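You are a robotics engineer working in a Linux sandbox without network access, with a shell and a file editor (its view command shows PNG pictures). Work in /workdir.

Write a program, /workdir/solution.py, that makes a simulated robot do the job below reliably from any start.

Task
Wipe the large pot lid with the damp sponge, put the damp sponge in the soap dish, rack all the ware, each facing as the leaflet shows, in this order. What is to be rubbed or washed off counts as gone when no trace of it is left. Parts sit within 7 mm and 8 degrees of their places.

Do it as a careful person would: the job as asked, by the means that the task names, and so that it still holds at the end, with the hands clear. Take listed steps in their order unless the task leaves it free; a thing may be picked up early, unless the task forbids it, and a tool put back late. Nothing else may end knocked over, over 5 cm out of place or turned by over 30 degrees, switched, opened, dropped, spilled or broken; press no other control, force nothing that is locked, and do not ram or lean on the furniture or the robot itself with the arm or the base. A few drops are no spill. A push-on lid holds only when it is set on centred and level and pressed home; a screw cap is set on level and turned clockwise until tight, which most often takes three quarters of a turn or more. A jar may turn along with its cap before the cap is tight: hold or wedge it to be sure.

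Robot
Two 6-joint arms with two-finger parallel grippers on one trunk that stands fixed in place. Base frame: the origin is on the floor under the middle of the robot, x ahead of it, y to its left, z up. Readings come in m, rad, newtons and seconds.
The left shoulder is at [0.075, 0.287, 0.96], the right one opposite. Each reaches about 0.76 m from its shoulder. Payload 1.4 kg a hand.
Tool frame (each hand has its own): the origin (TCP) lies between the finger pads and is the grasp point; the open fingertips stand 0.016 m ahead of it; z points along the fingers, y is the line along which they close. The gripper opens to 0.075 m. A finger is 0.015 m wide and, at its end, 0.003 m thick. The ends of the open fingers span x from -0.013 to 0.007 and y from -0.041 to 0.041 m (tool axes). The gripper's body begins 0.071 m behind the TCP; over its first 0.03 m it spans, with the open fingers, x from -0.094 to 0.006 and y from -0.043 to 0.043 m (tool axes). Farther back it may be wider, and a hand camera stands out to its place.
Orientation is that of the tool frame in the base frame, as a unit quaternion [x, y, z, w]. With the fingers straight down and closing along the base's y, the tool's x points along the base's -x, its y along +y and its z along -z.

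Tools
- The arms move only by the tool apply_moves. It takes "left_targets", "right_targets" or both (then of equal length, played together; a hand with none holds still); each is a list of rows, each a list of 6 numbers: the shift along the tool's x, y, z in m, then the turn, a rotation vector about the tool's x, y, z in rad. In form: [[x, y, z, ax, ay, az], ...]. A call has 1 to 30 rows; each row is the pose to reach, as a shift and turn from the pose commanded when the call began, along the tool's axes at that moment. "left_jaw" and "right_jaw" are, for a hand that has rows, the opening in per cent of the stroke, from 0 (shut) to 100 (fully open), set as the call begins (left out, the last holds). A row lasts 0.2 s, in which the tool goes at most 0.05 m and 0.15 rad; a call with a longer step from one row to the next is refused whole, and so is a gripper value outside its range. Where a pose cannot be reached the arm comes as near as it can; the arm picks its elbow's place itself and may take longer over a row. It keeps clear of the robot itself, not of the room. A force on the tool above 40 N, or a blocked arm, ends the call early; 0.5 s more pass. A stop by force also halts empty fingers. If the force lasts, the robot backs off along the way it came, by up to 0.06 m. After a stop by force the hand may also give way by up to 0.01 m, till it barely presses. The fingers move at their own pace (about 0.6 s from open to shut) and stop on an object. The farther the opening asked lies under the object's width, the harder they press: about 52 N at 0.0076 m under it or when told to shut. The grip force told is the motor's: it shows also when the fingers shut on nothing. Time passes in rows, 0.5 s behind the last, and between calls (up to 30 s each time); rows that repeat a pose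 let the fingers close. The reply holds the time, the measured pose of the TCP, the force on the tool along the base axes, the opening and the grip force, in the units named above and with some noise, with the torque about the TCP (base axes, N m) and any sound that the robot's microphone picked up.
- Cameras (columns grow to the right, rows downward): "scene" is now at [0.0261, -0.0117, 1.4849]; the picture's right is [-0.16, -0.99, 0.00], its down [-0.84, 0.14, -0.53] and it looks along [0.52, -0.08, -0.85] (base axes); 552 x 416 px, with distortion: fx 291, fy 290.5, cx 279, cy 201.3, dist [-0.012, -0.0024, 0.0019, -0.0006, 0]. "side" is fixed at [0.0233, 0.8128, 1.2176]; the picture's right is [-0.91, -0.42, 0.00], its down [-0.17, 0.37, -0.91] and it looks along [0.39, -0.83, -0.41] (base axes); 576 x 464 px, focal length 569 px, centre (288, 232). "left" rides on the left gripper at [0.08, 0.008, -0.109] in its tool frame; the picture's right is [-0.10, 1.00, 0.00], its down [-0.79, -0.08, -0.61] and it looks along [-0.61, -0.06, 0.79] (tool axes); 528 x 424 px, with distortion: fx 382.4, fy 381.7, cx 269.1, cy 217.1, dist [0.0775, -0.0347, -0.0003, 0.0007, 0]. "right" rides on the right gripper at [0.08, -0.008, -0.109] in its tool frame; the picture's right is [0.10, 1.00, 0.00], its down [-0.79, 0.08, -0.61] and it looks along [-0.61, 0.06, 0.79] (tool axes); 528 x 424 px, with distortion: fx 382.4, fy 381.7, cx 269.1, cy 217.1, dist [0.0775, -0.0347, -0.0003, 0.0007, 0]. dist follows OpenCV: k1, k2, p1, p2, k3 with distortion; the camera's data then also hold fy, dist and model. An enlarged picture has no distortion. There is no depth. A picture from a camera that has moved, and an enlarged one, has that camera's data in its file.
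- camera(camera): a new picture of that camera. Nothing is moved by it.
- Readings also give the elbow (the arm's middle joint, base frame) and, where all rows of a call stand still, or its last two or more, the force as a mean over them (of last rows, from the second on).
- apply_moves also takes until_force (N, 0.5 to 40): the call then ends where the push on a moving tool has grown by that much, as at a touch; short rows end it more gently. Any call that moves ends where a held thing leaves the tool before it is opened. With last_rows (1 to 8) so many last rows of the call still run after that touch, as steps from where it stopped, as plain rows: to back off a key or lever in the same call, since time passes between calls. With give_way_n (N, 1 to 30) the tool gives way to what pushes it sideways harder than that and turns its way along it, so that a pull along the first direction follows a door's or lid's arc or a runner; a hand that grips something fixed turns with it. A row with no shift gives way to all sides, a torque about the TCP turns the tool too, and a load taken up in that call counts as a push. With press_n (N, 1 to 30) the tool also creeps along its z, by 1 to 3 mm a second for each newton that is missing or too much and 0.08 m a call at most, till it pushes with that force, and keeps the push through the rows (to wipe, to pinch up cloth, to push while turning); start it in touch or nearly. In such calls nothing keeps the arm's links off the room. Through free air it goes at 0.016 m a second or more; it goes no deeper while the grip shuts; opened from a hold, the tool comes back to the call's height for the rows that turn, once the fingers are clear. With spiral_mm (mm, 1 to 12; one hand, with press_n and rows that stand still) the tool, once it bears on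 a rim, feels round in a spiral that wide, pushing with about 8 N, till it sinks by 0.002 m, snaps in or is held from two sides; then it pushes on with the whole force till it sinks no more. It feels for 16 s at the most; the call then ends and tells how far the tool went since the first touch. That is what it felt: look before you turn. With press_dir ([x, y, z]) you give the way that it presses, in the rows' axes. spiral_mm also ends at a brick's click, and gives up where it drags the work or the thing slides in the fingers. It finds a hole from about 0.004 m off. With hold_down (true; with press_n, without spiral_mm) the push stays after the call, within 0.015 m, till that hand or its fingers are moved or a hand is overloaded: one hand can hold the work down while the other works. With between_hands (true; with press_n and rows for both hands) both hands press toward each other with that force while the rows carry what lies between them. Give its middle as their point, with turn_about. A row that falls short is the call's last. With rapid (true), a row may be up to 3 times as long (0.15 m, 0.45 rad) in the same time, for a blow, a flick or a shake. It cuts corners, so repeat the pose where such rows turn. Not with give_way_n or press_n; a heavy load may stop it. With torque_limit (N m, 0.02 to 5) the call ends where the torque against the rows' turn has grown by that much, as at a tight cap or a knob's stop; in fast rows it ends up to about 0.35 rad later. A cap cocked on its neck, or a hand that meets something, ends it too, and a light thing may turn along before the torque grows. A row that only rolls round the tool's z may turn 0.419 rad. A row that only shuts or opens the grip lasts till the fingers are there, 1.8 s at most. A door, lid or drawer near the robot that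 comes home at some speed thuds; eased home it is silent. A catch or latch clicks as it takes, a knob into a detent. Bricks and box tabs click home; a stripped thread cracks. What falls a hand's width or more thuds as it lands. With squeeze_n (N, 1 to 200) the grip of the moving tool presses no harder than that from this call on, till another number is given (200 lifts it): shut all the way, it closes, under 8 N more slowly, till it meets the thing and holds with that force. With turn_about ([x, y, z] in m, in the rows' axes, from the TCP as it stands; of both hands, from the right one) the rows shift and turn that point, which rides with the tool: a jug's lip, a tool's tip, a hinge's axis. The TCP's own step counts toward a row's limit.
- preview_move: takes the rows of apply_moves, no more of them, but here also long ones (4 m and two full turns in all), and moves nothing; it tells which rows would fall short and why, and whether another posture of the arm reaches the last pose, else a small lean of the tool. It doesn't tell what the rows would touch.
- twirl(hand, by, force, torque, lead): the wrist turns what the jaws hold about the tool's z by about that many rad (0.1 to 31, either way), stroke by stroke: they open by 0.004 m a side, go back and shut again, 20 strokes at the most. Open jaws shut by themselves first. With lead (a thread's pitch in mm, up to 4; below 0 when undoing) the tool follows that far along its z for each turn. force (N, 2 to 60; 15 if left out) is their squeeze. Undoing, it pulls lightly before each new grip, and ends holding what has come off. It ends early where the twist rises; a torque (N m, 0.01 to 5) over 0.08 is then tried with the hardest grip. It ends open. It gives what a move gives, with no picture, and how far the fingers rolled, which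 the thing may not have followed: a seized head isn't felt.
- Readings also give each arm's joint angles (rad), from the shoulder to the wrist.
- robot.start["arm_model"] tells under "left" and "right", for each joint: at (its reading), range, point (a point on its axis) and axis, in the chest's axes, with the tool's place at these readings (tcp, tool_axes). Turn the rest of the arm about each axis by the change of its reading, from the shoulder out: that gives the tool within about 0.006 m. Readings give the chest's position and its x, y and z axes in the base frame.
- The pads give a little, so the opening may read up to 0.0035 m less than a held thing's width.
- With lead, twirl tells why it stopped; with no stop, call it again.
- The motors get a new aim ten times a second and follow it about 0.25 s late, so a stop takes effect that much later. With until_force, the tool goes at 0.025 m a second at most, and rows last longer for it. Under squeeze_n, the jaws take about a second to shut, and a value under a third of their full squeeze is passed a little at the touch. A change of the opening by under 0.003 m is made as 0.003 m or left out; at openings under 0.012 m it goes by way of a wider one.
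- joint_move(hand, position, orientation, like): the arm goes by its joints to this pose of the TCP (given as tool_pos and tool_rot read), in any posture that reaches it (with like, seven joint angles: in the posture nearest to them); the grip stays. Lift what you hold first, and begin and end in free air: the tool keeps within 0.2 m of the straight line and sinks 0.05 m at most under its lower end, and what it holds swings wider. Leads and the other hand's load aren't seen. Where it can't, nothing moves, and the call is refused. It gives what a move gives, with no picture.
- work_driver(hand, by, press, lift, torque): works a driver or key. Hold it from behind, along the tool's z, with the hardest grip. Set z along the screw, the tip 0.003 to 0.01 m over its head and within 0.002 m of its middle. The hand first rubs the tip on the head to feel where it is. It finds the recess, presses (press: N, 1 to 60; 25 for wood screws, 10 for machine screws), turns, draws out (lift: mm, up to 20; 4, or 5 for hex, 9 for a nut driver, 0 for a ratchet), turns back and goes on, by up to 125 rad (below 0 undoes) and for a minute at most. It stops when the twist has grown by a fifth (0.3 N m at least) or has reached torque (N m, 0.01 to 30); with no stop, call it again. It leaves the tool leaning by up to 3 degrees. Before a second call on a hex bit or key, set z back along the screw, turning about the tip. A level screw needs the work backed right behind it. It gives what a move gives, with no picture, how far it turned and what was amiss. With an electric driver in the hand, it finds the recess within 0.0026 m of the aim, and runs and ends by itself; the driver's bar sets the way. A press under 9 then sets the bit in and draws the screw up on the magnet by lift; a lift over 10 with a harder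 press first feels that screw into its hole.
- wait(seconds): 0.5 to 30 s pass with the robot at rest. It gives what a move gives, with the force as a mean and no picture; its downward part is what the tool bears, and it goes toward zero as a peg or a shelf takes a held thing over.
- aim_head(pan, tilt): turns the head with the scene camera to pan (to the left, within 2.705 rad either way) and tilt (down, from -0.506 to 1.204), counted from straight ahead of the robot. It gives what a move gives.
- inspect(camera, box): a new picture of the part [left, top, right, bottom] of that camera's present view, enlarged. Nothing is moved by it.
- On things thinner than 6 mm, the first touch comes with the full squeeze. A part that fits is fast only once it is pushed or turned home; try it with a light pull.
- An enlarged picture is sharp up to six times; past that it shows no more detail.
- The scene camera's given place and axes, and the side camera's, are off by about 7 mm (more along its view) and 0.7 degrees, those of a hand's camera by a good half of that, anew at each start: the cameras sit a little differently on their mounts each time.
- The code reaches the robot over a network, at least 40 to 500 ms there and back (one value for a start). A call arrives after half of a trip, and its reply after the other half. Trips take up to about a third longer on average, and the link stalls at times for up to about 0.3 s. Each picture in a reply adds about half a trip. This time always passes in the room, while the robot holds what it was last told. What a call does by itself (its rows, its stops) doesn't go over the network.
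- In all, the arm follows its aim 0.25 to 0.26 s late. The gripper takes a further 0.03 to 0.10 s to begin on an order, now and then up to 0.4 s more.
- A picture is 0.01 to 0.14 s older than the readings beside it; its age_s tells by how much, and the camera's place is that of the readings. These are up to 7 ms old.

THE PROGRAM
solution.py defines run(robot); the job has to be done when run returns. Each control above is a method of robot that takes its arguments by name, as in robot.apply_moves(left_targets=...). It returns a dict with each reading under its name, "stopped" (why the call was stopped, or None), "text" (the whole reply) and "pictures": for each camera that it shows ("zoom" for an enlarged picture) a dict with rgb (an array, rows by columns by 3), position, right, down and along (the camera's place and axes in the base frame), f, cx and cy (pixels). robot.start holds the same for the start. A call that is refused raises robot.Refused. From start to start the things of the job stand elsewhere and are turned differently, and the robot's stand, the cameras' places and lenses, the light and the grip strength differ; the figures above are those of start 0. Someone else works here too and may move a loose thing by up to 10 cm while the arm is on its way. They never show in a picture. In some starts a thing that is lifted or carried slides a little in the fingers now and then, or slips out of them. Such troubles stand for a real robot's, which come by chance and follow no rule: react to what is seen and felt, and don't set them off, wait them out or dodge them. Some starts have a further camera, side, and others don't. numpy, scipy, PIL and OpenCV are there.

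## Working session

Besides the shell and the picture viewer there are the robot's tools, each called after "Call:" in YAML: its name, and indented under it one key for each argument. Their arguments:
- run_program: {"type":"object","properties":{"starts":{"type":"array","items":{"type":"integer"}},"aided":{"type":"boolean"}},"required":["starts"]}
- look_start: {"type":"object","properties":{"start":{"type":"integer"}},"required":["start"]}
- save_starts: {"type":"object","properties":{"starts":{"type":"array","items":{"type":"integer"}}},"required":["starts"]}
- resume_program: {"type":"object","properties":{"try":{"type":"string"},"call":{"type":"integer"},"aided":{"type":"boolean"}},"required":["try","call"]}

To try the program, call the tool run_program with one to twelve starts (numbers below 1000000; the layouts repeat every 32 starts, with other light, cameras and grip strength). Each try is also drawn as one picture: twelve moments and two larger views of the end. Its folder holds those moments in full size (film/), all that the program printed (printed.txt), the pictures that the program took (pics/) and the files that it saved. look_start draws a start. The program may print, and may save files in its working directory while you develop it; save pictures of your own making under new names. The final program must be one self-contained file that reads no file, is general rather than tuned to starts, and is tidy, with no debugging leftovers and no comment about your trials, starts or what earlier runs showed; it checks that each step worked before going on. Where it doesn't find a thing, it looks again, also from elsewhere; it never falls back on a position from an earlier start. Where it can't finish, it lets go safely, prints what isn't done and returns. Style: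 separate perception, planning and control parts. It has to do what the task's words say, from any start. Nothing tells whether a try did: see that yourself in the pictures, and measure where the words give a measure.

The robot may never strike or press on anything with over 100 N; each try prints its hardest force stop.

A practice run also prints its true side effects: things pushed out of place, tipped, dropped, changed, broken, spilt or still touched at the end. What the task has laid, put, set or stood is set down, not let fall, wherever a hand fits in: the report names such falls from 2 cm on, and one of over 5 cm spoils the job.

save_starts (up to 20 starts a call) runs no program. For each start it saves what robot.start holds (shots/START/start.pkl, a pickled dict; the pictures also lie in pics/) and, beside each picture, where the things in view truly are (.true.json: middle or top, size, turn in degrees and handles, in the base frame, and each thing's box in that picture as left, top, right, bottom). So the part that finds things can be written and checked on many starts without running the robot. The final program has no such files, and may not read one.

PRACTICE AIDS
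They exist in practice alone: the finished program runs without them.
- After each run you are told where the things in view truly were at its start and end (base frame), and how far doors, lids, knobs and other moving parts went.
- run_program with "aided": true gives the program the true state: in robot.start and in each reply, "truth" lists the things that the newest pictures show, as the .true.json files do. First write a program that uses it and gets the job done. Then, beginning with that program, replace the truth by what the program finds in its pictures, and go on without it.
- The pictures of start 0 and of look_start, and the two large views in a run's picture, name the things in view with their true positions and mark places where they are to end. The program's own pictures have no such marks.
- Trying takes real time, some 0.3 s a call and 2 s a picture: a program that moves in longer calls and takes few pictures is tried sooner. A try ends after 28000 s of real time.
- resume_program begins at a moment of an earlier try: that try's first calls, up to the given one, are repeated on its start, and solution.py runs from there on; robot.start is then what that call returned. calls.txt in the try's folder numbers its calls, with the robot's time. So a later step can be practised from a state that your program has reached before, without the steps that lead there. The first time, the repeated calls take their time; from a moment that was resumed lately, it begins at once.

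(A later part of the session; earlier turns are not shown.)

```bash
cd /workdir && cat src/00_geometry.py src/10_models.py
```

```text
"""Wipe the large pot lid, put the sponge in the soap dish and load the dish drainer.

Parts: geometry, models of the things, perception, kinematics and calibration,
planning, control, and the job itself.  The world frame is the robot's base frame
as the scene camera sees it, lowered so that the table top is z = 0.
"""
from copy import copy
from dataclasses import dataclass, replace
from functools import cache, cached_property, reduce

import cv2
import numpy as np
from scipy.spatial.transform import Rotation

# ======================================================================================
# Geometry
# ======================================================================================

X, Y, Z = np.eye(3)
HANDS = ("left", "right")


class Trouble(Exception):
    """A step did not work out as planned."""


def pose(rotation=None, position=(0.0, 0.0, 0.0)):
    """Homogeneous transforms; both arguments may be stacks."""
    rotation = np.eye(3) if rotation is None else np.asarray(rotation, float)
    position = np.asarray(position, float)
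    out = np.zeros(np.broadcast_shapes(rotation.shape[:-2], position.shape[:-1]) + (4, 4))
    out[..., :3, :3], out[..., :3, 3], out[..., 3, 3] = rotation, position, 1.0
    return out


def shift(x, y, z):
    return pose(None, np.stack(np.broadcast_arrays(x, y, z), -1))


def matrix(rotvec):
    rotvec = np.asarray(rotvec, float)
    return Rotation.from_rotvec(rotvec.reshape(-1, 3)).as_matrix().reshape(rotvec.shape + (3,))


def rotvec(rotation):
    return Rotation.from_matrix(rotation.reshape(-1, 3, 3)).as_rotvec().reshape(rotation.shape[:-1])


def spin(axis, angle):
    return pose(matrix(np.multiply.outer(angle, axis)))


def inverse(T):
    back = np.swapaxes(T[..., :3, :3], -1, -2)
    return pose(back, -(back @ T[..., :3, 3:])[..., 0])


def carried(T, points):
    """The points (n, 3) moved by each of the transforms."""
    return np.asarray(points) @ np.swapaxes(T[..., :3, :3], -1, -2) + T[..., None, :3, 3]


def nudged(T, step):
    """T shifted by step[:3] and turned about its own origin by step[3:], in the outer axes."""
    step = np.asarray(step, float)
    return pose(matrix(step[..., 3:]) @ T[..., :3, :3], T[..., :3, 3] + step[..., :3])


def gap(A, B):
    """The step that nudges B onto A."""
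    turn = rotvec(A[..., :3, :3] @ np.swapaxes(B[..., :3, :3], -1, -2))
    return np.concatenate([A[..., :3, 3] - B[..., :3, 3], turn], -1)


def between(A, B, count):
    """Poses on the straight way from A (left out) to B."""
    return nudged(A, np.multiply.outer(np.arange(1, count + 1) / count, gap(B, A)))


def norm(v):
    return np.sqrt(np.einsum("...i,...i->...", v, v))


def heading(T):
    return np.arctan2(T[..., 1, 0], T[..., 0, 0])


def angle_between(a, b):
    return np.arccos(np.clip((a * b).sum(-1) / (norm(a) * norm(b)), -1.0, 1.0))


def degrees(first, last, step):
    return np.radians(np.arange(first, last + 1e-6, step))


def tool_pose(position, yaw=0.0, lean=0.0, roll=0.0):
    """Fingers down, then leaning by `lean` toward the heading `yaw`, rolled about themselves."""
    down = pose(np.diag([-1.0, 1.0, -1.0]))
    return pose(None, position) @ spin(Z, yaw) @ spin(-Y, lean) @ down @ spin(Z, roll)


def corners(xs, ys, zs):
    return np.array([[x, y, z] for x in xs for y in ys for z in zs], float)


def circle(radius, z=0.0, count=32, centre=(0.0, 0.0)):
    a = np.arange(count) * 2 * np.pi / count
    return np.c_[centre[0] + radius * np.cos(a), centre[1] + radius * np.sin(a), np.full(count, z)]


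def rod(a, b, radius):
    a, b = np.array(a, float), np.array(b, float)
    u = np.cross(b - a, [0.3, 0.5, 0.8])
    v = np.cross(b - a, u)
    ring = circle(radius, 0.0, 12)[:, :2] @ np.array([u / norm(u), v / norm(v)])
    return np.vstack([a + ring, b + ring])


@dataclass
class Solid:
    """A box (three half sizes) or a cylinder about z (radius, half height) at a pose."""
    at: np.ndarray
    half: tuple

    def moved(self, T):
        return Solid(T @ self.at, self.half)

    def distance(self, points):
        x, y, z = (points @ axis - self.at[:3, 3] @ axis for axis in self.at[:3, :3].T)
        beyond = [np.abs(c) - h for c, h in zip((x, y, z) if len(self.half) == 3 else (np.sqrt(x * x + y * y), z), self.half)]
        return np.sqrt(sum(np.maximum(d, 0.0) ** 2 for d in beyond)) + np.minimum(reduce(np.maximum, beyond), 0.0)

    @cached_property
    def bounds(self):
        reach = np.abs(self.at[:3, :3]) @ np.r_[self.half[0], self.half][-3:]
        return self.at[:3, 3] - reach, self.at[:3, 3] + reach

    def hull(self):
        h = self.half
        if len(h) == 2:
            return carried(self.at, np.vstack([circle(h[0], -h[1], 24), circle(h[0], h[1], 24)]))
        return carried(self.at, corners((-h[0], h[0]), (-h[1], h[1]), (-h[2], h[2])))


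def block(xs, ys, zs):
    spans = np.array([xs, ys, zs], float)
    return Solid(pose(None, spans.mean(1)), tuple(np.abs(spans[:, 1] - spans[:, 0]) / 2))


def drum(radius, low, high, centre=(0.0, 0.0)):
    return Solid(shift(centre[0], centre[1], (low + high) / 2), (radius, (high - low) / 2))


# ======================================================================================
# Models: the drainer, the ware and the hand (m)
# ======================================================================================

# The drainer's frame: origin on the table under its middle, x toward the large lid's slot,
# y toward the wire slots.
TRAY_X, TRAY_Y, TRAY_FLOOR, TRAY_WALL = 0.139, 0.222, 0.0153, 0.0472
SLOT_Y, WIRE_Z, WIRE_RADIUS = 0.121, 0.0629, 0.0021
SLOTS = ((0.1251, 0.1015, 0.093), (0.0641, 0.0384, 0.078), (-0.0011, -0.0247, 0.078),
         (-0.0513, -0.0749, 0.078), (-0.1015, -0.1251, 0.078))  # rear wire, front wire, half length
PEG_YS = (-0.0209, -0.0981, -0.1753)
TALL_PEG, SHORT_PEG = (0.0, 0.022, 0.0071, 0.0653), (-0.0925, 0.0255, 0.012, 0.0374)  # x, foot, tip, top
RING_AT, RING_RADIUS, RING_TOP = (0.0922, -0.0981), 0.0336, 0.0444


def drainer_white_parts():
    """The drainer's white pieces, each as the corners of a convex body."""
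    parts = []
    for k, (rear, front, half) in enumerate(SLOTS):
        for side in (-1, 1):
            bend = [(0.0, WIRE_Z), (half - 0.007, WIRE_Z), (half - 0.002, WIRE_Z - 0.002),
                    (half, WIRE_Z - 0.007), (half, TRAY_FLOOR)]
            for x in (rear, front):
                way = [(x, SLOT_Y + side * y, z) for y, z in bend]
                parts += [rod(a, b, WIRE_RADIUS) for a, b in zip(way, way[1:])]
            if k + 1 < len(SLOTS):
                for y in (SLOT_Y + side * 0.016, SLOT_Y + side * 0.048):
                    parts.append(rod((front, y, WIRE_Z), (SLOTS[k + 1][0], y, WIRE_Z), WIRE_RADIUS))
    for x, foot, tip, top in (TALL_PEG, SHORT_PEG):
        fin = np.vstack([corners((-foot, foot), (-0.0014, 0.0014), (TRAY_FLOOR, TRAY_FLOOR + 0.0045)),
                         corners((-tip, tip), (-0.0014, 0.0014), (top,))])
        parts += [carried(shift(x, y, 0.0) @ spin(Z, a), fin) for y in PEG_YS for a in (-np.pi / 4, np.pi / 4)]
    parts.append(np.vstack([circle(RING_RADIUS, z, 32, RING_AT) for z in (TRAY_FLOOR, RING_TOP)]))
    parts += [corners((0.0, x), (y, y - np.sign(y) * 0.003), (TRAY_FLOOR, TRAY_WALL))
              for x in (-TRAY_X, TRAY_X) for y in (-TRAY_Y, TRAY_Y)]
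    return parts


SKIM = 0.008  # floors count as this much lower, because fingertips are meant to come close to them
DRAINER_WHITE = drainer_white_parts()
DRAINER_DARK = [corners((x, x + 2 * TRAY_X / 3), (y, y + TRAY_Y / 2), (TRAY_FLOOR,))
                for x in np.arange(3) * 2 * TRAY_X / 3 - TRAY_X for y in np.arange(4) * TRAY_Y / 2 - TRAY_Y]
DRAINER_SOLIDS = (
    [block((-TRAY_X, TRAY_X), (-TRAY_Y, TRAY_Y), (0.0, TRAY_FLOOR - SKIM)),
     block((-0.127, 0.127), (SLOT_Y - 0.08, SLOT_Y + 0.08), (0.0, WIRE_Z + WIRE_RADIUS)),
     block((0.099, 0.127), (SLOT_Y - 0.095, SLOT_Y + 0.095), (0.0, WIRE_Z + WIRE_RADIUS)),
     drum(RING_RADIUS, 0.0, RING_TOP, RING_AT)]
    + [block((s * TRAY_X, s * (TRAY_X - 0.003)), (-TRAY_Y, TRAY_Y), (0.0, 0.025)) for s in (-1, 1)]
    + [block((-TRAY_X, TRAY_X), (s * TRAY_Y, s * (TRAY_Y - 0.003)), (0.0, TRAY_WALL)) for s in (-1, 1)]
    + [drum((foot + 2 * tip) / 3, 0.0, top, (x, y)) for x, foot, tip, top in (TALL_PEG, SHORT_PEG) for y in PEG_YS])

KNOB_RADIUS, KNOB_LOW, KNOB_TOP = 0.015, 0.025, 0.037
PLATE_RADIUS, PLATE_HEIGHT, FLANGE_Z = 0.0697, 0.015, 0.0137
DOME_RADIUS, DOME_TOP = 0.205, 0.0157
SPONGE_SIZE, DISH_SIZE, DISH_FLOOR = (0.085, 0.0555, 0.028), (0.119, 0.085, 0.016), 0.0035


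@dataclass(eq=False)
class Kind:
    """A sort of thing; its frame is on the table under its middle, as it lies at the start.

    solids: its bulk.  parts: convex bodies that give its outline.  lines: closed edges
    that show within the outline from above.  tint: the name of its colour, at the height `height`.
    """
    name: str
    count: int
    radius: float
    height: float
    tint: str
    solids: list
    parts: list
    lines: list
    round: bool = True


def turned(*profile):
    return np.vstack([circle(radius, z, 48) for radius, z in profile])


def oblong(x, y, z, corner):
    ring = circle(corner, z, 16)
    return ring + np.sign(circle(1.0, 0.0, 16) @ matrix(0.01 * Z).T) * [x / 2 - corner, y / 2 - corner, 0.0]


def lid_kind(name, radius):
    solids = [drum(radius, 0.0, 0.003), drum(radius - 0.015, 0.0, 0.01), drum(radius * 0.55, 0.0, 0.015),
              drum(KNOB_RADIUS, 0.0, KNOB_TOP)]
    parts = [turned((radius, 0.0012)), turned((radius - 0.008, 0.0012), (0.55 * radius, 0.011), (0.015, 0.0155)),
             turned((KNOB_RADIUS, KNOB_LOW), (KNOB_RADIUS, KNOB_TOP))]
    return Kind(name, 1, radius, KNOB_TOP, "black", solids, parts, [turned((radius - 0.008, 0.0012))])


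def cup_kind(name, count, foot, top, height, tint):
    solids = [drum(foot, 0.0, height / 2), drum((foot + 2 * top) / 3, 0.0, height)]
    return Kind(name, count, max(foot, top), height, tint, solids, [turned((foot, 0.0), (top, height))],
                [turned((top, height)), turned((foot, 0.0))])


def box_kind(name, size, corner, tint, hollow=False):
    x, y, z = size
    solids = [block((-x / 2, x / 2), (-y / 2, y / 2), (0.0, DISH_FLOOR if hollow else z))]
    for s in (-1, 1) if hollow else ():
        solids += [block((s * x / 2, s * (x / 2 - 0.002)), (-y / 2, y / 2), (0.0, z)),
                   block((-x / 2, x / 2), (s * y / 2, s * (y / 2 - 0.002)), (0.0, z))]
    rims = [oblong(x, y, z, corner)] + [oblong(x - 0.006, y - 0.006, z, corner)] * hollow
    return Kind(name, 1, np.hypot(x, y) / 2, z, tint, solids, [np.vstack([oblong(x, y, 0.0, corner), rims[0]])], rims, False)


LARGE_LID, SMALL_LID = lid_kind("large lid", 0.085), lid_kind("small lid", 0.07)
PLATE = Kind("plate", 3, PLATE_RADIUS, PLATE_HEIGHT, "any",
             [drum(0.055, 0.0, PLATE_HEIGHT), drum(PLATE_RADIUS, 0.01, PLATE_HEIGHT)],
             [turned((PLATE_RADIUS, 0.0147), (0.061, 0.0125)), turned((0.0505, 0.0), (0.061, 0.0125))],
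             [turned((0.0607, 0.0131)), turned((0.0503, 0.0013))])
TUMBLER = cup_kind("tumbler", 3, 0.0293, 0.0243, 0.084, "steel")
BOWL = cup_kind("bowl", 3, 0.0327, 0.0285, 0.0343, "steel")
CADDY = cup_kind("cutlery cup", 1, 0.0275, 0.0285, 0.09, "teal")
SPONGE = box_kind("sponge", SPONGE_SIZE, 0.009, "green")
DISH = box_kind("soap dish", DISH_SIZE, 0.001, "pink or green", hollow=True)
CUPS = (TUMBLER, BOWL, CADDY)
WARE = (LARGE_LID, SMALL_LID, PLATE) + CUPS
KINDS = (SPONGE, DISH) + WARE


def on_side(cup, headings):
    """Poses of a cup that lies on the table with its middle over the origin and its top toward these headings."""
    top, foot = (line[0, 0] for line in cup.lines)
    return spin(Z, headings) @ shift(-cup.height / 2, 0.0, 0.0) @ spin(Y, np.pi / 2 + (foot - top) / cup.height) @ shift(-foot, 0.0, 0.0)


def toppled(at):
    return at[2, 2] < 0.6


@dataclass(eq=False)
class Thing:
    """A thing and its pose in the world; `seat` is the place in the drainer that it has been put in, perhaps askew.

    It is astray if it has fallen over, or onto something.
    """
    kind: Kind
    at: np.ndarray
    seat: "Seat" = None
    askew: bool = False
    astray: bool = False

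    @property
    def solids(self):
        return [solid.moved(self.at) for solid in self.kind.solids]

    @property
    def parts(self):
        return [carried(self.at, part) for part in self.kind.parts]


def missing_from(things):
    """The kind of each thing of the job that is not among these."""
    return [kind for kind in KINDS for _ in range(kind.count - sum(thing.kind is kind for thing in things))]


@dataclass(eq=False)
class Seat:
    """A pose that a thing is to take; `ridge` is the height of what surrounds it or goes into it there.

    host: the loose thing that bears it there.  rest: in the drainer, the pose that it settles in when let go.
    """
    kind: Kind
    at: np.ndarray
    ridge: float = 0.0
    any_way_round: bool = True
    host: Thing = None
    rest: np.ndarray = None

    @property
    def racked(self):
        return self.rest is not None


def seats_in(drainer):
    """Where the leaflet wants the ware, in its order.  Lids and plates sink against the front wires of their slots."""
    places = []
    for kind, (rear, _, _) in zip((LARGE_LID, SMALL_LID, PLATE, PLATE, PLATE), SLOTS):
        foot = shift(rear - 0.0045, SLOT_Y, 0.019)
        upright = shift(0.0, 0.0, kind.radius) @ (spin(Y, np.pi / 2) @ shift(0.0, 0.0, -FLANGE_Z) if kind is PLATE else spin(-Y, np.pi / 2))
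        places.append((kind, foot @ upright, WIRE_Z, foot @ shift(0.002, 0.0, -0.0015) @ spin(-Y, np.radians(6)) @ upright))
    for kind, (x, _, _, top) in ((TUMBLER, TALL_PEG), (BOWL, SHORT_PEG)):
        places += [(kind, shift(x, y, TRAY_FLOOR), top, shift(x, y, TRAY_FLOOR)) for y in PEG_YS]
    places.append((CADDY, shift(*RING_AT, TRAY_FLOOR), RING_TOP, shift(*RING_AT, TRAY_FLOOR)))
    return [Seat(kind, drainer @ at, ridge, rest=drainer @ rest) for kind, at, ridge, rest in places]


def seat_in_dish(dish):
    return Seat(SPONGE, dish.at @ shift(0.0, 0.0, DISH_FLOOR), dish.kind.height, host=dish)


def lies_in(sponge, dish):
    outline_ = carried(inverse(dish.at) @ sponge.at, sponge.kind.lines[0])
    return bool((np.abs(outline_[:, :2]) < np.array(DISH_SIZE[:2]) / 2).all())


def is_centred(sponge, dish):
    relative = inverse(dish.at) @ sponge.at
    return norm(relative[:2, 3]) < 0.0055 and abs(relative[1, 0]) < 0.1 and not sponge.astray


def sponge_on_dome(angles, slope):
    """Poses of the sponge, in the large lid's frame, that lie on the dome with one end toward the knob."""
    return (shift(0.0, 0.0, DOME_TOP - DOME_RADIUS) @ spin(Z, angles) @ spin(Y, slope)
            @ shift(0.064 - DOME_RADIUS * slope, 0.0, DOME_RADIUS) @ spin(Z, np.pi))


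def seat_on_dome(lid, facing):
    """The sponge at rest on the large lid and the table, on the side of the heading `facing`."""
    return Seat(SPONGE, pose(None, lid.at[:3, 3]) @ sponge_on_dome(facing, np.radians(10)), KNOB_TOP, host=lid)


STROKE, FINGER_TIP, PINCH = 0.075, 0.016, shift(0.0, 0.0, 0.012)
FINGER_SECTIONS = ((0.016, -0.006, 0.003), (0.008, -0.012, 0.0042), (0.0, -0.018, 0.0055), (-0.016, -0.031, 0.008),
                   (-0.026, -0.05, 0.013), (-0.036, -0.068, 0.018), (-0.048, -0.095, 0.022),
                   (-0.06, -0.095, 0.024), (-0.072, -0.095, 0.024))  # z, x of the slanted edge, thickness


def fingertip_parts(opening):
    """The last 32 mm of both fingers, as the hand's camera sees them."""
    h = opening / 2
    return [np.array([[0.0054, s * h, 0.016], [-0.0056, s * h, 0.016], [-0.0292, s * h, -0.016], [0.007, s * h, -0.016],
                      [0.0054, s * (h + 0.0029), 0.017], [0.007, s * (h + 0.0079), -0.016]]) for s in (-1, 1)]


def hand_parts(opening):
    """Convex pieces of the fingers and the palm."""
    parts = [corners((-0.096, 0.006), (-0.043, 0.043), (-0.058, -0.09))]
    for s in (-1, 1):
        slabs = [corners((x, 0.007), (s * opening / 2, s * (opening / 2 + t)), (z,)) for z, x, t in FINGER_SECTIONS]
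        parts += [np.vstack(slabs[:4]), np.vstack(slabs[3:])]
    return parts


@cache
def hand_points(opening):
    """Points on the surface of the hand with its camera, in the tool frame."""
    points = [corners(np.linspace(x, 0.007, 2 + int((0.007 - x) / 0.02)), (s * opening / 2, s * (opening / 2 + t)), (z,))
              for z, x, t in FINGER_SECTIONS for s in (-1, 1)]
    points += [[x, 0.0, z] for z, x, _ in FINGER_SECTIONS[4:7]]
    points.append(corners(np.linspace(-0.096, 0.005, 5), np.linspace(-0.043, 0.043, 5), (-0.061, -0.09)))
    points += [circle(0.031, z, 8, (-0.045, 0.0)) for z in (-0.11, -0.135, -0.16, -0.18, -0.2)]
    points.append(corners(np.linspace(0.0, 0.075, 6), (0.0,), (-0.118, -0.128)))
    points.append(corners((0.071, 0.105), (-0.021, 0.0, 0.021), (-0.121,)))
    points.append(corners((0.088,), (-0.021, 0.0, 0.021), (-0.104, -0.138)))
    return np.vstack(points + [corners((-0.096,), (-0.022, 0.022), (-0.112,))])
```

```bash
cd /workdir && cat src/40_kinematics.py src/50_planning.py src/60_grasps.py
```

```text
# ======================================================================================
# Kinematics and calibration
# ======================================================================================

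UPPER_ARM, FOREARM, ELBOW_BEND = 0.264, np.hypot(0.245, 0.06), np.arctan2(0.06, 0.245)
SHOULDER_OUT, WRIST_LINK, WRIST_TO_TOOL = 0.02, 0.074, np.array([0.0441, 0.0, 0.1663])
JOINTS = [0, 1, 3, 4, 5, 6]  # the readings hold one more joint, which never moves
LIMITS = np.array([[-1.9, 1.9], [-1.0, 2.05], [0.035, 2.9], [-1.535, 1.535], [0.035, 3.1], [-2.059, 2.059]])
SIDE = {"left": -1.0, "right": 1.0}
TOOL_AT_ZERO = pose(np.array([[0.0, 0.0, 1.0], [0.0, 1.0, 0.0], [-1.0, 0.0, 0.0]]))


def arm_root(hand):
    """The point of the first joint's axis at shoulder height, in the base frame."""
    return np.array([0.06, -0.3 * SIDE[hand], 0.96])


def arm_frames(hand, q):
    """Shoulder and elbow points, and the frames of the wrist link and the tool, in the base frame."""
    side = SIDE[hand]
    plane = pose(None, arm_root(hand)) @ spin(Z, side * q[..., 0]) @ shift(SHOULDER_OUT, 0.0, 0.0)
    elbow = plane @ spin(Y, q[..., 1]) @ shift(0.0, 0.0, UPPER_ARM)
    wrist = elbow @ spin(Y, q[..., 2] - np.pi / 2) @ shift(0.245, 0.0, 0.06) @ spin(Y, q[..., 3])
    tool = (wrist @ shift(WRIST_LINK, 0.0, 0.0) @ spin(Z, side * (np.pi / 2 - q[..., 4])) @ spin(X, side * q[..., 5])
            @ TOOL_AT_ZERO @ pose(None, WRIST_TO_TOOL))
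    return plane[..., :3, 3], elbow[..., :3, 3], wrist, tool


def forward(hand, q):
    return arm_frames(hand, np.asarray(q, float))[3]


def backward(hand, T):
    """Joint angles (elbow up) for tool poses in the base frame, and the reach to spare (m)."""
    side, x, z = SIDE[hand], T[..., :3, 0], T[..., :3, 2]
    wrist = T[..., :3, 3] - T[..., :3, :3] @ WRIST_TO_TOOL - arm_root(hand)
    yaw = np.arctan2(wrist[..., 1], wrist[..., 0])
    c, s = np.cos(yaw), np.sin(yaw)
    aside = np.arcsin(np.clip(z[..., 1] * c - z[..., 0] * s, -1, 1))
    pitch = np.arctan2(-z[..., 2], z[..., 0] * c + z[..., 1] * s)
    out = np.hypot(wrist[..., 0], wrist[..., 1]) - SHOULDER_OUT - WRIST_LINK * np.cos(pitch)
    up = wrist[..., 2] + WRIST_LINK * np.sin(pitch)
    span = np.hypot(out, up)
    bend = np.arccos(np.clip((span ** 2 - UPPER_ARM ** 2 - FOREARM ** 2) / (2 * UPPER_ARM * FOREARM), -1, 1))
    shoulder = np.arctan2(out, up) - np.arctan2(FOREARM * np.sin(bend), UPPER_ARM + FOREARM * np.cos(bend))
    nod = (pitch - shoulder - bend - ELBOW_BEND + 1.5 * np.pi) % (2 * np.pi) - np.pi
    unrolled = -np.stack([np.sin(pitch) * c, np.sin(pitch) * s, np.cos(pitch)], -1)
    roll = np.arctan2((np.cross(unrolled, x) * z).sum(-1), (unrolled * x).sum(-1))
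    q = np.stack([side * yaw, shoulder, bend + ELBOW_BEND, nod, np.pi / 2 - side * aside, side * roll], -1)
    return q, UPPER_ARM + FOREARM - span


def gravity_loads(q):
    """Rough torques of the arm's own weight on its joints (N m)."""
    pitch = q[..., 1] + q[..., 2] + q[..., 3] - np.pi / 2
    wrist = (0.78 + 0.54 * np.sin(q[..., 4])) * np.cos(pitch)
    elbow = wrist + 17.7 * FOREARM * np.sin(q[..., 1] + q[..., 2] - ELBOW_BEND)
    none = np.zeros_like(pitch)
    return np.stack([none, elbow + 29.4 * UPPER_ARM * np.sin(q[..., 1]), elbow, wrist,
                     0.54 * np.cos(q[..., 4]) * np.sin(pitch), none], -1)


class Calibration:
    """Where an arm truly is for given joint readings, learnt from what its camera sights.

    Unknowns: the pose of the arm's foot, joint offsets, joint sag and the camera's mount.
    """

    SPREAD = np.r_[[0.01] * 3, [0.02] * 3, [0.03] * 6, 1e-6, 0.001, 0.002, 0.006, 0.02, 1e-6, [0.005] * 3, [0.008] * 3]
    USUAL = np.r_[np.zeros(12), 0.0, 0.0005, 0.001, 0.006, 0.02, 0.0, np.zeros(6)]
    PLAY = np.diag([0.0008] * 3 + [0.003] * 3) ** 2

    def __init__(self, hand, base, mount):
        self.hand, self.base, self.nominal_mount = hand, base, mount
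        self.values = self.USUAL.copy()
        self.sightings, self.mount_fit = [], None

    def foot(self, values=None):
        """The transform from the base frame to the world, as this arm stands in it."""
        values = self.values if values is None else values
        root = pose(None, arm_root(self.hand))
        return self.base @ nudged(root, values[:6]) @ inverse(root)

    def mount(self, values=None):
        return nudged(self.nominal_mount, (self.values if values is None else values)[18:])

    def true_joints(self, q, values=None):
        values = self.values if values is None else values
        return q + values[6:12] + values[12:18] * gravity_loads(q)

    def tool(self, q, values=None):
        """The tool's pose in the world for joint readings."""
        return self.foot(values) @ forward(self.hand, self.true_joints(np.asarray(q, float), values))

    def joints(self, T):
        """Joint readings for tool poses in the world, and the reach to spare (m)."""
        true, spare = backward(self.hand, inverse(self.foot()) @ T)
        q = 2 * true - self.true_joints(true)
        return q + true - self.true_joints(q), spare

    def add(self, q, fit, drainer):
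        """Learn from the camera's pose as fitted in the drainer's frame."""
        turn = np.kron(np.eye(2), drainer[:3, :3])
        covariance = turn @ np.linalg.inv(fit.information + np.eye(6)) @ turn.T + self.PLAY
        self.sightings.append((q, drainer @ fit.at, np.linalg.cholesky(np.linalg.inv(covariance)).T))
        self.solve()

    def residuals(self, values):
        """Weighted misses: six for each sighting, then those of the mount and of the usual values."""
        out = []
        if self.sightings:
            q, seen, weights = (np.array(column) for column in zip(*self.sightings))
            out.append((weights @ gap(self.tool(q, values) @ self.mount(values), seen)[..., None]).ravel())
        if self.mount_fit:
            covariance = np.linalg.inv(self.mount_fit.information + np.eye(6)) + np.diag([0.0003] * 3 + [0.001] * 3) ** 2
            out.append(np.linalg.cholesky(np.linalg.inv(covariance)).T @ gap(self.mount(values), self.mount_fit.at))
        return np.concatenate(out + [(values - self.USUAL) / self.SPREAD])

    def solve(self):
        """Least squares in which sightings that disagree with the rest count less."""
        count = 6 * len(self.sightings)
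        for round_ in range(4):
            now = self.residuals(self.values)
            slopes = np.array([self.residuals(self.values + step) - now for step in np.diag(self.SPREAD * 1e-3)]).T * 1e3
            trust = np.ones(len(now))
            if round_:
                trust[:count] = np.repeat(1 / np.maximum(norm(now[:count].reshape(-1, 6)) / 4, 1), 6)
            self.values = self.values - np.linalg.lstsq(slopes * trust[:, None], now * trust, rcond=None)[0] * self.SPREAD
# ======================================================================================
# Planning: clearance, reach and routes
# ======================================================================================

LINK_RADIUS, FAR = 0.036, 0.046


def clearance(points, solids, far=FAR):
    """The least distance of each set of points (..., n, 3) from the solids, up to `far`."""
    sets = points.reshape((-1,) + points.shape[-2:])
    columns, least = np.ascontiguousarray(sets.swapaxes(1, 2)), np.full(len(sets), far)
    low, high = np.reshape([solid.bounds for solid in solids], (-1, 2, 1, 3)).swapaxes(0, 1)
    apart = norm(np.maximum(np.maximum(low - columns.max(2), columns.min(2) - high), 0.0))
    for k in np.flatnonzero((apart < far).any(1)):
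        near = apart[k] < least
        least[near] = np.minimum(least[near], solids[k].distance(sets[near].reshape(-1, 3)).reshape(-1, sets.shape[1]).min(1))
    return least.reshape(points.shape[:-2])


def off_segment(points, a, b):
    """The least distance of each set of points from its segment."""
    points, along = points - a[..., None, :], (b - a)[..., None, :]
    share = np.clip(points @ along.swapaxes(-1, -2) / norm(along)[..., None] ** 2, 0.0, 1.0)
    return norm(points - share * along).min(-1)


def link(a, b):
    axis = np.cross(Z, b - a)
    return Solid(pose(matrix(axis / max(norm(axis), 1e-9) * angle_between(Z, b - a)), (a + b) / 2),
                 (LINK_RADIUS, norm(b - a) / 2 + LINK_RADIUS))


def robot_solids(base):
    """The robot's deck, the feet of its arms and its mast."""
    solids = [block((-0.4, 0.16), (-0.46, 0.46), (0.0, 0.865)), drum(0.05, 0.8, 1.6)]
    return [s.moved(base) for s in solids + [drum(0.055, 0.8, 1.0, arm_root(hand)[:2]) for hand in HANDS]]


def arm_solids(calibration, q, opening):
    shoulder, elbow, wrist, tool = arm_frames(calibration.hand, calibration.true_joints(q))
    solids = [link(shoulder, elbow), link(elbow, wrist[:3, 3]), link(wrist[:3, 3], tool[:3, 3] - tool[:3, :3] @ WRIST_TO_TOOL)]
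    hand = [block((-0.096, 0.006), (-0.043, 0.043), (-0.09, -0.058)), block((-0.096, -0.013), (-0.032, 0.032), (-0.2, -0.09)),
            block((-0.013, 0.105), (-0.022, 0.022), (-0.14, -0.104))]
    for (front, _, _), (back, x, thickness) in zip(FINGER_SECTIONS[::2], FINGER_SECTIONS[2::2]):
        hand.append(block((x, 0.007), (-opening / 2 - thickness, opening / 2 + thickness), (back, front)))
    return [s.moved(calibration.foot()) for s in solids + [s.moved(tool) for s in hand]]


class Planner:
    """Reach, clearance and routes for one arm among given solids; mishaps are tool poses at which something failed."""

    def __init__(self, calibration, solids, mishaps=()):
        self.calibration, self.solids, self.mishaps = calibration, solids, mishaps
        self.random = np.random.default_rng(0)

    def ease(self, T):
        """How far tool poses lie within the arm's limits (rad; below zero is out of reach)."""
        q, spare = self.calibration.joints(T)
        bend = np.sign(spare) * np.sqrt(15.0 * np.abs(spare)) - 0.2
        wrist = np.pi / 2 - 0.12 - np.abs(q[..., 4] - np.pi / 2)
        return np.minimum(np.minimum(q - LIMITS[:, 0], LIMITS[:, 1] - q).min(-1) - 0.02, np.minimum(bend, wrist))

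    def room_at(self, q, body, far=FAR):
        """The clearance of the arm and of `body` (points in the tool frame) at joint readings."""
        shoulder, elbow, wrist, tool = arm_frames(self.calibration.hand, self.calibration.true_joints(q))
        foot, wrist, points = self.calibration.foot(), wrist[..., :3, 3], carried(tool, body)
        knuckle = tool[..., :3, 3] - tool[..., :3, :3] @ WRIST_TO_TOOL
        spine = np.stack([wrist + share * (elbow - wrist) for share in (0.0, 0.15, 0.3, 0.5)]
                         + [knuckle, (wrist + knuckle) / 2], -2)
        front = points[..., body[:, 2] > -0.15, :]
        own = np.minimum(off_segment(front, shoulder, elbow) - 0.06, off_segment(front, elbow, wrist) - 0.04)
        return np.minimum.reduce([clearance(carried(foot, points), self.solids, far), np.where(own < 0, own, far),
                                  clearance(carried(foot, spine), self.solids, far + LINK_RADIUS) - LINK_RADIUS])

    def room(self, T, body, far=FAR):
        return self.room_at(self.calibration.joints(T)[0], body, far)

    def route(self, start, goal, body):
        """Corner points in joint space of a short way that keeps its distance."""
        ends = np.array([start, goal])
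        margins = np.minimum(self.room_at(ends, body), 0.03)
        tools = self.calibration.tool(ends)
        lifted = [[q for q, T in zip(self.calibration.joints(raised)[0], raised) if self.ease(T) > 0] + [end]
                  for end, tool in zip(ends, tools)
                  for raised in [np.array([shift(0.0, 0.0, up) @ tool @ shift(0.0, 0.0, -back)
                                           for up in (0.03, 0.07, 0.12) for back in (0.0, 0.05)])]]
        for count, spread, tipping in ((1, 0.0, 0.0), (30, 0.02, 0.0), (40, 0.2, 0.0), (80, 0.4, 0.3), (160, 0.7, 1.0), (300, 0.9, 1.0)):
            first, last = (np.array(qs)[self.random.integers(len(qs), size=count)] if spread else end[None]
                           for qs, end in zip(lifted, ends))
            detour = spread * self.random.normal(size=(count, 6)) * [0.5, 0.7, 0.7, tipping, tipping, tipping]
            detour[:, 3] -= detour[:, 1] + detour[:, 2]
            middle = np.clip((first + last) / 2 + detour, [-1.8, -0.6, 0.5, -1.5, 0.2, -2.0], LIMITS[:, 1] - [0.1, 0.1, 0.3, 0.04, 0.17, 0.05])
            ways = np.stack(np.broadcast_arrays(start, first, middle if spread else (first + last) / 2, last, goal), 1)
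            for way in ways[np.argsort(norm(np.diff(ways, axis=1)).sum(1))]:
                qs = np.vstack([start, subdivided(self.calibration.hand, way, 0.02, 0.08)])
                moved = np.r_[0.0, np.cumsum(norm(np.diff(self.calibration.tool(qs)[:, :3, 3], axis=0)))]
                needed = np.minimum(np.minimum(margins[0] + 0.15 * moved, margins[1] + 0.15 * (moved[-1] - moved)), 0.03) - 0.004
                if all((self.room_at(qs[part], body) > needed[part]).all() for part in (np.s_[::4], np.s_[:])):
                    return way
        raise Trouble("no clear way for the arm")


def subdivided(hand, way, length, angle):
    """Joint readings along a way (its start left out) in steps of at most this length and angle."""
    out = []
    for a, b in zip(way, way[1:]):
        probe = forward(hand, np.linspace(a, b, 9))
        steps = gap(probe[1:], probe[:-1]) * 8
        count = max(norm(steps[:, :3]).max() / length, norm(steps[:, 3:]).max() / angle, np.abs(b - a).max() / angle)
        out += list(np.linspace(a, b, int(np.ceil(count)) + 1)[1:])
    return np.array(out or [way[-1]])


def viewpoints(planner, aims, margin):
    """Tool poses, within reach and clear by the margin, from which the hand's camera looks down at one of the aims."""
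    n, draw = 4000, planner.random.uniform
    tools = tool_pose(np.zeros(3), draw(-1.6, 1.6, n), draw(-0.5, 0.9, n), draw(-1.9, 1.9, n))
    cameras = tools @ planner.calibration.mount()
    sight = cameras[:, :3, 2] - 0.25 * cameras[:, :3, 1]
    tools[:, :3, 3] = planner.random.choice(aims, n) - sight * draw(0.2, 0.36, (n, 1)) - cameras[:, :3, 3]
    tools = tools[(sight[:, 2] < -0.5) & (planner.ease(tools) > 0.05)]
    return tools[planner.room(tools, hand_points(STROKE)) > margin] if len(tools) else tools


def loftiest(planner, tools):
    """The one of these tool poses that has the camera highest, with little roll of the wrist."""
    heights = (tools @ planner.calibration.mount())[:, 2, 3]
    return tools[np.argmax(heights - 0.05 * np.abs(planner.calibration.joints(tools)[0][:, 5]))]


def looking_pose(planner, drainer, visited):
    """A tool pose with a good view of the drainer, in a posture unlike those visited."""
    aims = carried(drainer, corners(np.linspace(-0.06, 0.03, 8), np.linspace(-0.06, 0.1, 12), (0.04,)))
    tools = viewpoints(planner, aims, 0.045 if len(visited) < 2 else 0.035)
    if not len(tools):
        raise Trouble("there is no place from which to look at the drainer")
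    if not visited:
        return loftiest(planner, tools)
    return tools[norm((planner.calibration.joints(tools)[0][:, None] - visited) * [3, 2, 1.5, 1, 1, 0.6]).min(1).argmax()]


# ======================================================================================
# Planning: grasps and the ways into the seats
# ======================================================================================

LOOK_BACK, NEAR_BACK, ENTRY_BACK, LOOK_HEIGHT, LIFT = 0.11, 0.04, 0.022, 0.105, 0.06


@dataclass
class Handling:
    """How a kind of thing is taken; grasps and holds are tool poses in the thing's frame."""
    grasps: np.ndarray  # as the fingers shut
    holds: np.ndarray  # once the thing hangs in them
    costs: np.ndarray
    jaw: float  # the opening on the way in
    widths: tuple  # the openings that tell that it is held
    release: float  # the opening that lets it go, at least
    squeeze: float
    bite: float = 0.0  # the least opening at which the first touch is deep enough


def from_above(heights, leans, best, *rest):
    """Grasps that pinch a thing's axis at these heights, the lower the better, with the hand leaning by these degrees."""
    heights, leans = (grid.ravel() for grid in np.meshgrid(heights, leans, indexing="ij"))
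    grasps = tool_pose(np.outer(heights, Z), 0.0, np.radians(leans)) @ shift(0.0, 0.0, -0.006)
    return Handling(grasps, grasps, np.abs(leans - best) / 90 + 150 * (heights - heights.min()), *rest)


def by_flange():
    """A plate is pinched by its flange from the side; as it is lifted it lines up with the fingers."""
    tips, rolls = shift(0.0, 0.0, -FINGER_TIP), np.tile([-np.pi / 2, np.pi / 2], 3)
    slopes = np.repeat(np.radians([27, 30, 33]), 2)
    return Handling(tool_pose((-0.0585, 0.0, 0.0117), 0.0, np.pi / 2 - slopes, rolls) @ tips,
                    tool_pose((-0.0615, 0.0, FLANGE_Z), 0.0, np.pi / 2, rolls) @ tips,
                    np.repeat([0.0, 0.35, 1.0], 2), 0.017, (0.0008, 0.009), 0.012, 50.0, 0.005)


LEANS = range(-20, 61, 10)
BY_KNOB = from_above(0.031, (-39, -35, -30, -25, 0, 20, 35, 45, 52, 58), -35, 0.06, (0.024, 0.034), 0.046, 50.0)
HANDLING = {SPONGE: from_above((0.02, 0.03), range(-20, 41, 10), 0, STROKE, (0.015, 0.06), 0.064, 10.0),
            LARGE_LID: BY_KNOB, SMALL_LID: BY_KNOB, PLATE: by_flange(),
            TUMBLER: from_above(0.064, LEANS, 15, STROKE, (0.043, 0.06), 0.062, 15.0),
            BOWL: from_above(0.021, LEANS, 15, STROKE, (0.052, 0.067), 0.069, 15.0),
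            CADDY: from_above(0.072, LEANS, 15, STROKE, (0.047, 0.06), 0.066, 40.0)}


def from_all_round(cup, near_top, near_foot):
    """Grasps for a cup that has fallen over."""
    leans = np.array([*range(-70, 71, 10), *range(90, 271, 15)])
    grasps = tool_pose(np.outer(np.where(leans < 90, near_top, near_foot), Z), 0.0, np.radians(leans)) @ shift(0.0, 0.0, -0.004)
    return replace(HANDLING[cup], grasps=grasps, holds=grasps, costs=np.zeros(len(leans)))


RIGHTING = {TUMBLER: from_all_round(TUMBLER, 0.058, 0.03), BOWL: from_all_round(BOWL, 0.02, 0.015), CADDY: from_all_round(CADDY, 0.064, 0.03)}


def spins_of(kind):
    """The turns about its own axis that leave a thing as it is."""
    return spin(Z, degrees(0, 355, 7.5 if kind.round else 180))


def ways_to_take(grasps):
    """For each grasp the tool poses from which to look, halfway, near, about to close in, at the thing, half lifted and lifted.

    Fingers that stand one above the other close in along the table.
    """
    back, along = grasps @ shift(0.0, 0.0, -LOOK_BACK), grasps[..., :3, 2]
    lowest = carried(back, hand_points(0.03))[..., 2].min(-1)
    look, near = shift(0.0, 0.0, np.maximum(LOOK_HEIGHT - lowest, 0.0)) @ back, grasps @ shift(0.0, 0.0, -NEAR_BACK)
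    entry = pose(None, -ENTRY_BACK * np.where(np.abs(grasps[..., 2:3, 1]) > 0.5, along * [1, 1, 0], along)) @ grasps
    return np.stack([look, (look + near) / 2, near, entry, grasps, shift(0.0, 0.0, LIFT / 2) @ grasps, shift(0.0, 0.0, LIFT) @ grasps], -3)


def ways_to_stand(seat, holds):
    """Tool poses (hovering, lined up, seated, withdrawn) that stand a held thing on a seat, and their costs."""
    seated, above = seat.at @ holds[:, None], seat.ridge - seat.at[2, 3]
    ways = [shift(0.0, 0.0, above + 0.04) @ seated, shift(0.0, 0.0, above + 0.015) @ seated, seated, seated @ shift(0.0, 0.0, -0.06)]
    return np.stack(ways, 2), 0.0


def ways_to_lay(seat, holds):
    """The same for a plate on the table: the hand slopes, so the far edge comes down first and the plate turns in the fingers."""
    tips = holds @ shift(0.0, 0.0, FINGER_TIP)
    tilts, axes = np.radians(28) + np.arcsin(tips[:, 2, 2]), np.cross(Z, tips[:, :3, 2])
    seated = seat.at @ nudged(tips, np.c_[0 * axes, axes * (tilts / norm(axes))[:, None]]) @ shift(0.0, 0.0, -FINGER_TIP)
    touching = shift(0.0, 0.0, -carried(seated @ inverse(holds), np.vstack(PLATE.parts))[..., 2].min(-1)) @ seated
    withdrawn = pose(None, -0.03 * seated[:, :3, 2] * [1.0, 1.0, 0.2]) @ seated
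    return np.stack([shift(0.0, 0.0, 0.04) @ touching, shift(0.0, 0.0, 0.015) @ touching, touching, seated, withdrawn], 1)[:, None], 0.0


def ways_to_ring(seat, holds):
    """The same for the cutlery cup: tipped toward the hand, it dips the low edge of its foot into the ring and slides home.

    Where the reach is short, it goes all the way down tipped, and rights itself.
    """
    outward = (holds[:, None, :3, 2] - holds[:, None, :3, 0]) * [1, 1, 0]
    outward, last = outward / norm(outward)[..., None], degrees(0, 12, 6)

    def tipped(angles, out, up):
        rise = np.outer(up + seat.kind.radius * np.sin(angles), Z)
        return seat.at @ pose(matrix(np.cross(outward, Z) * angles[:, None]), out * outward + rise) @ holds[:, None]

    first, above, seated = np.full(len(last), np.radians(13)), seat.ridge - seat.at[2, 3], tipped(last, 0.0, 0.0)
    ways = [tipped(first, 0.005, above + 0.04), tipped(first, 0.005, above + 0.012), tipped(first, 0.005, above - 0.008),
            tipped(first, -0.008, above - 0.011), tipped((first + last) / 2, -0.004, above - 0.02), seated, seated @ shift(0.0, 0.0, -0.06)]
    return np.stack(ways, 2), 6 * last


def ways_to_slot(seat, holds):
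    """The same for a lid or plate: its rim dips between the wires, moves up to the rear one and goes down.

    Where the reach is short, it leans; a plate then goes as deep as the slot lets it, and for the rest turns in the fingers.
    """
    flange = seat.at @ shift(0.0, 0.0, FLANGE_Z if seat.kind is PLATE else 0.0)
    rear, foot = flange[:3, 2] * (1 if seat.kind is PLATE else -1), pose(None, flange[:3, 3] - seat.kind.radius * Z)
    leans, axis, depth = degrees(3, 21 if seat.kind is PLATE else 9, 3), np.cross(rear, Z), WIRE_Z - foot[2, 3]
    play = np.minimum(leans, np.radians(6 if seat.kind is PLATE else 9))

    def leaning(angles, down=depth, across=0.0):
        return (pose(None, np.multiply.outer(depth - down, Z) + across * rear) @ foot @ spin(axis, angles) @ inverse(foot)
                @ seat.at @ holds[:, None])

    seated = nudged(leaning(play) @ PINCH, np.outer(leans - play, np.r_[0, 0, 0, axis])) @ inverse(PINCH)
    free = np.clip(0.005 / np.tan(leans), 0.017, depth - 0.008)
    ways = [leaning(leans, down, -0.006) for down in (-0.046, -0.016, 0.01)]
    ways += [leaning(leans, np.minimum(free, 0.022)), leaning(leans, free), seated, seated @ shift(0.0, 0.0, -0.05)]
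    return np.stack(ways, 2), 2 * (leans - leans[0]) + 3 * (leans - play)


def merits(planner, ways, opening):
    """How good each way is, up to 3, by reach, clearance and past failures; minus infinity where it cannot be gone."""
    ease, body, ample = planner.ease(ways).min(-1), hand_points(opening), 0.018
    room = np.where(ease > 0, ample, 0.0)
    for stretch in (ways[..., -3:, :, :], ways[..., :-3, :, :]):
        if stretch[room > 0.002].size:
            room[room > 0.002] = np.minimum(room[room > 0.002], planner.room(stretch[room > 0.002], body, ample).min(-1))
    failures = sum((norm(((ways - T) * [0.04, 0.04, 0.04, 1.0]).reshape(ways.shape[:-2] + (16,))) < 0.012).any(-1) for T in planner.mishaps)
    return np.where(room > 0.002, np.minimum(ease / 0.3, 1.0) + 2 * room / ample - 0.6 * failures, -np.inf)


def ways_to_seat(planner, seat, holds):
    """For each hold, the merit and the tool poses of the best way to bring the thing to its seat."""
    if seat.any_way_round:
        scores, ways = ways_to_seat(planner, replace(seat, any_way_round=False), spins_of(seat.kind) @ holds[0])
        return np.full(len(holds), scores.max()), [ways[scores.argmax()]] * len(holds)
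    plain = ways_to_lay if seat.kind is PLATE else ways_to_stand
    ways, costs = {WIRE_Z: ways_to_slot, RING_TOP: ways_to_ring}.get(seat.ridge, plain)(seat, holds)
    scores = merits(planner, ways, HANDLING[seat.kind].release) - costs
    return scores.max(1), ways[np.arange(len(holds)), scores.argmax(1)]
```

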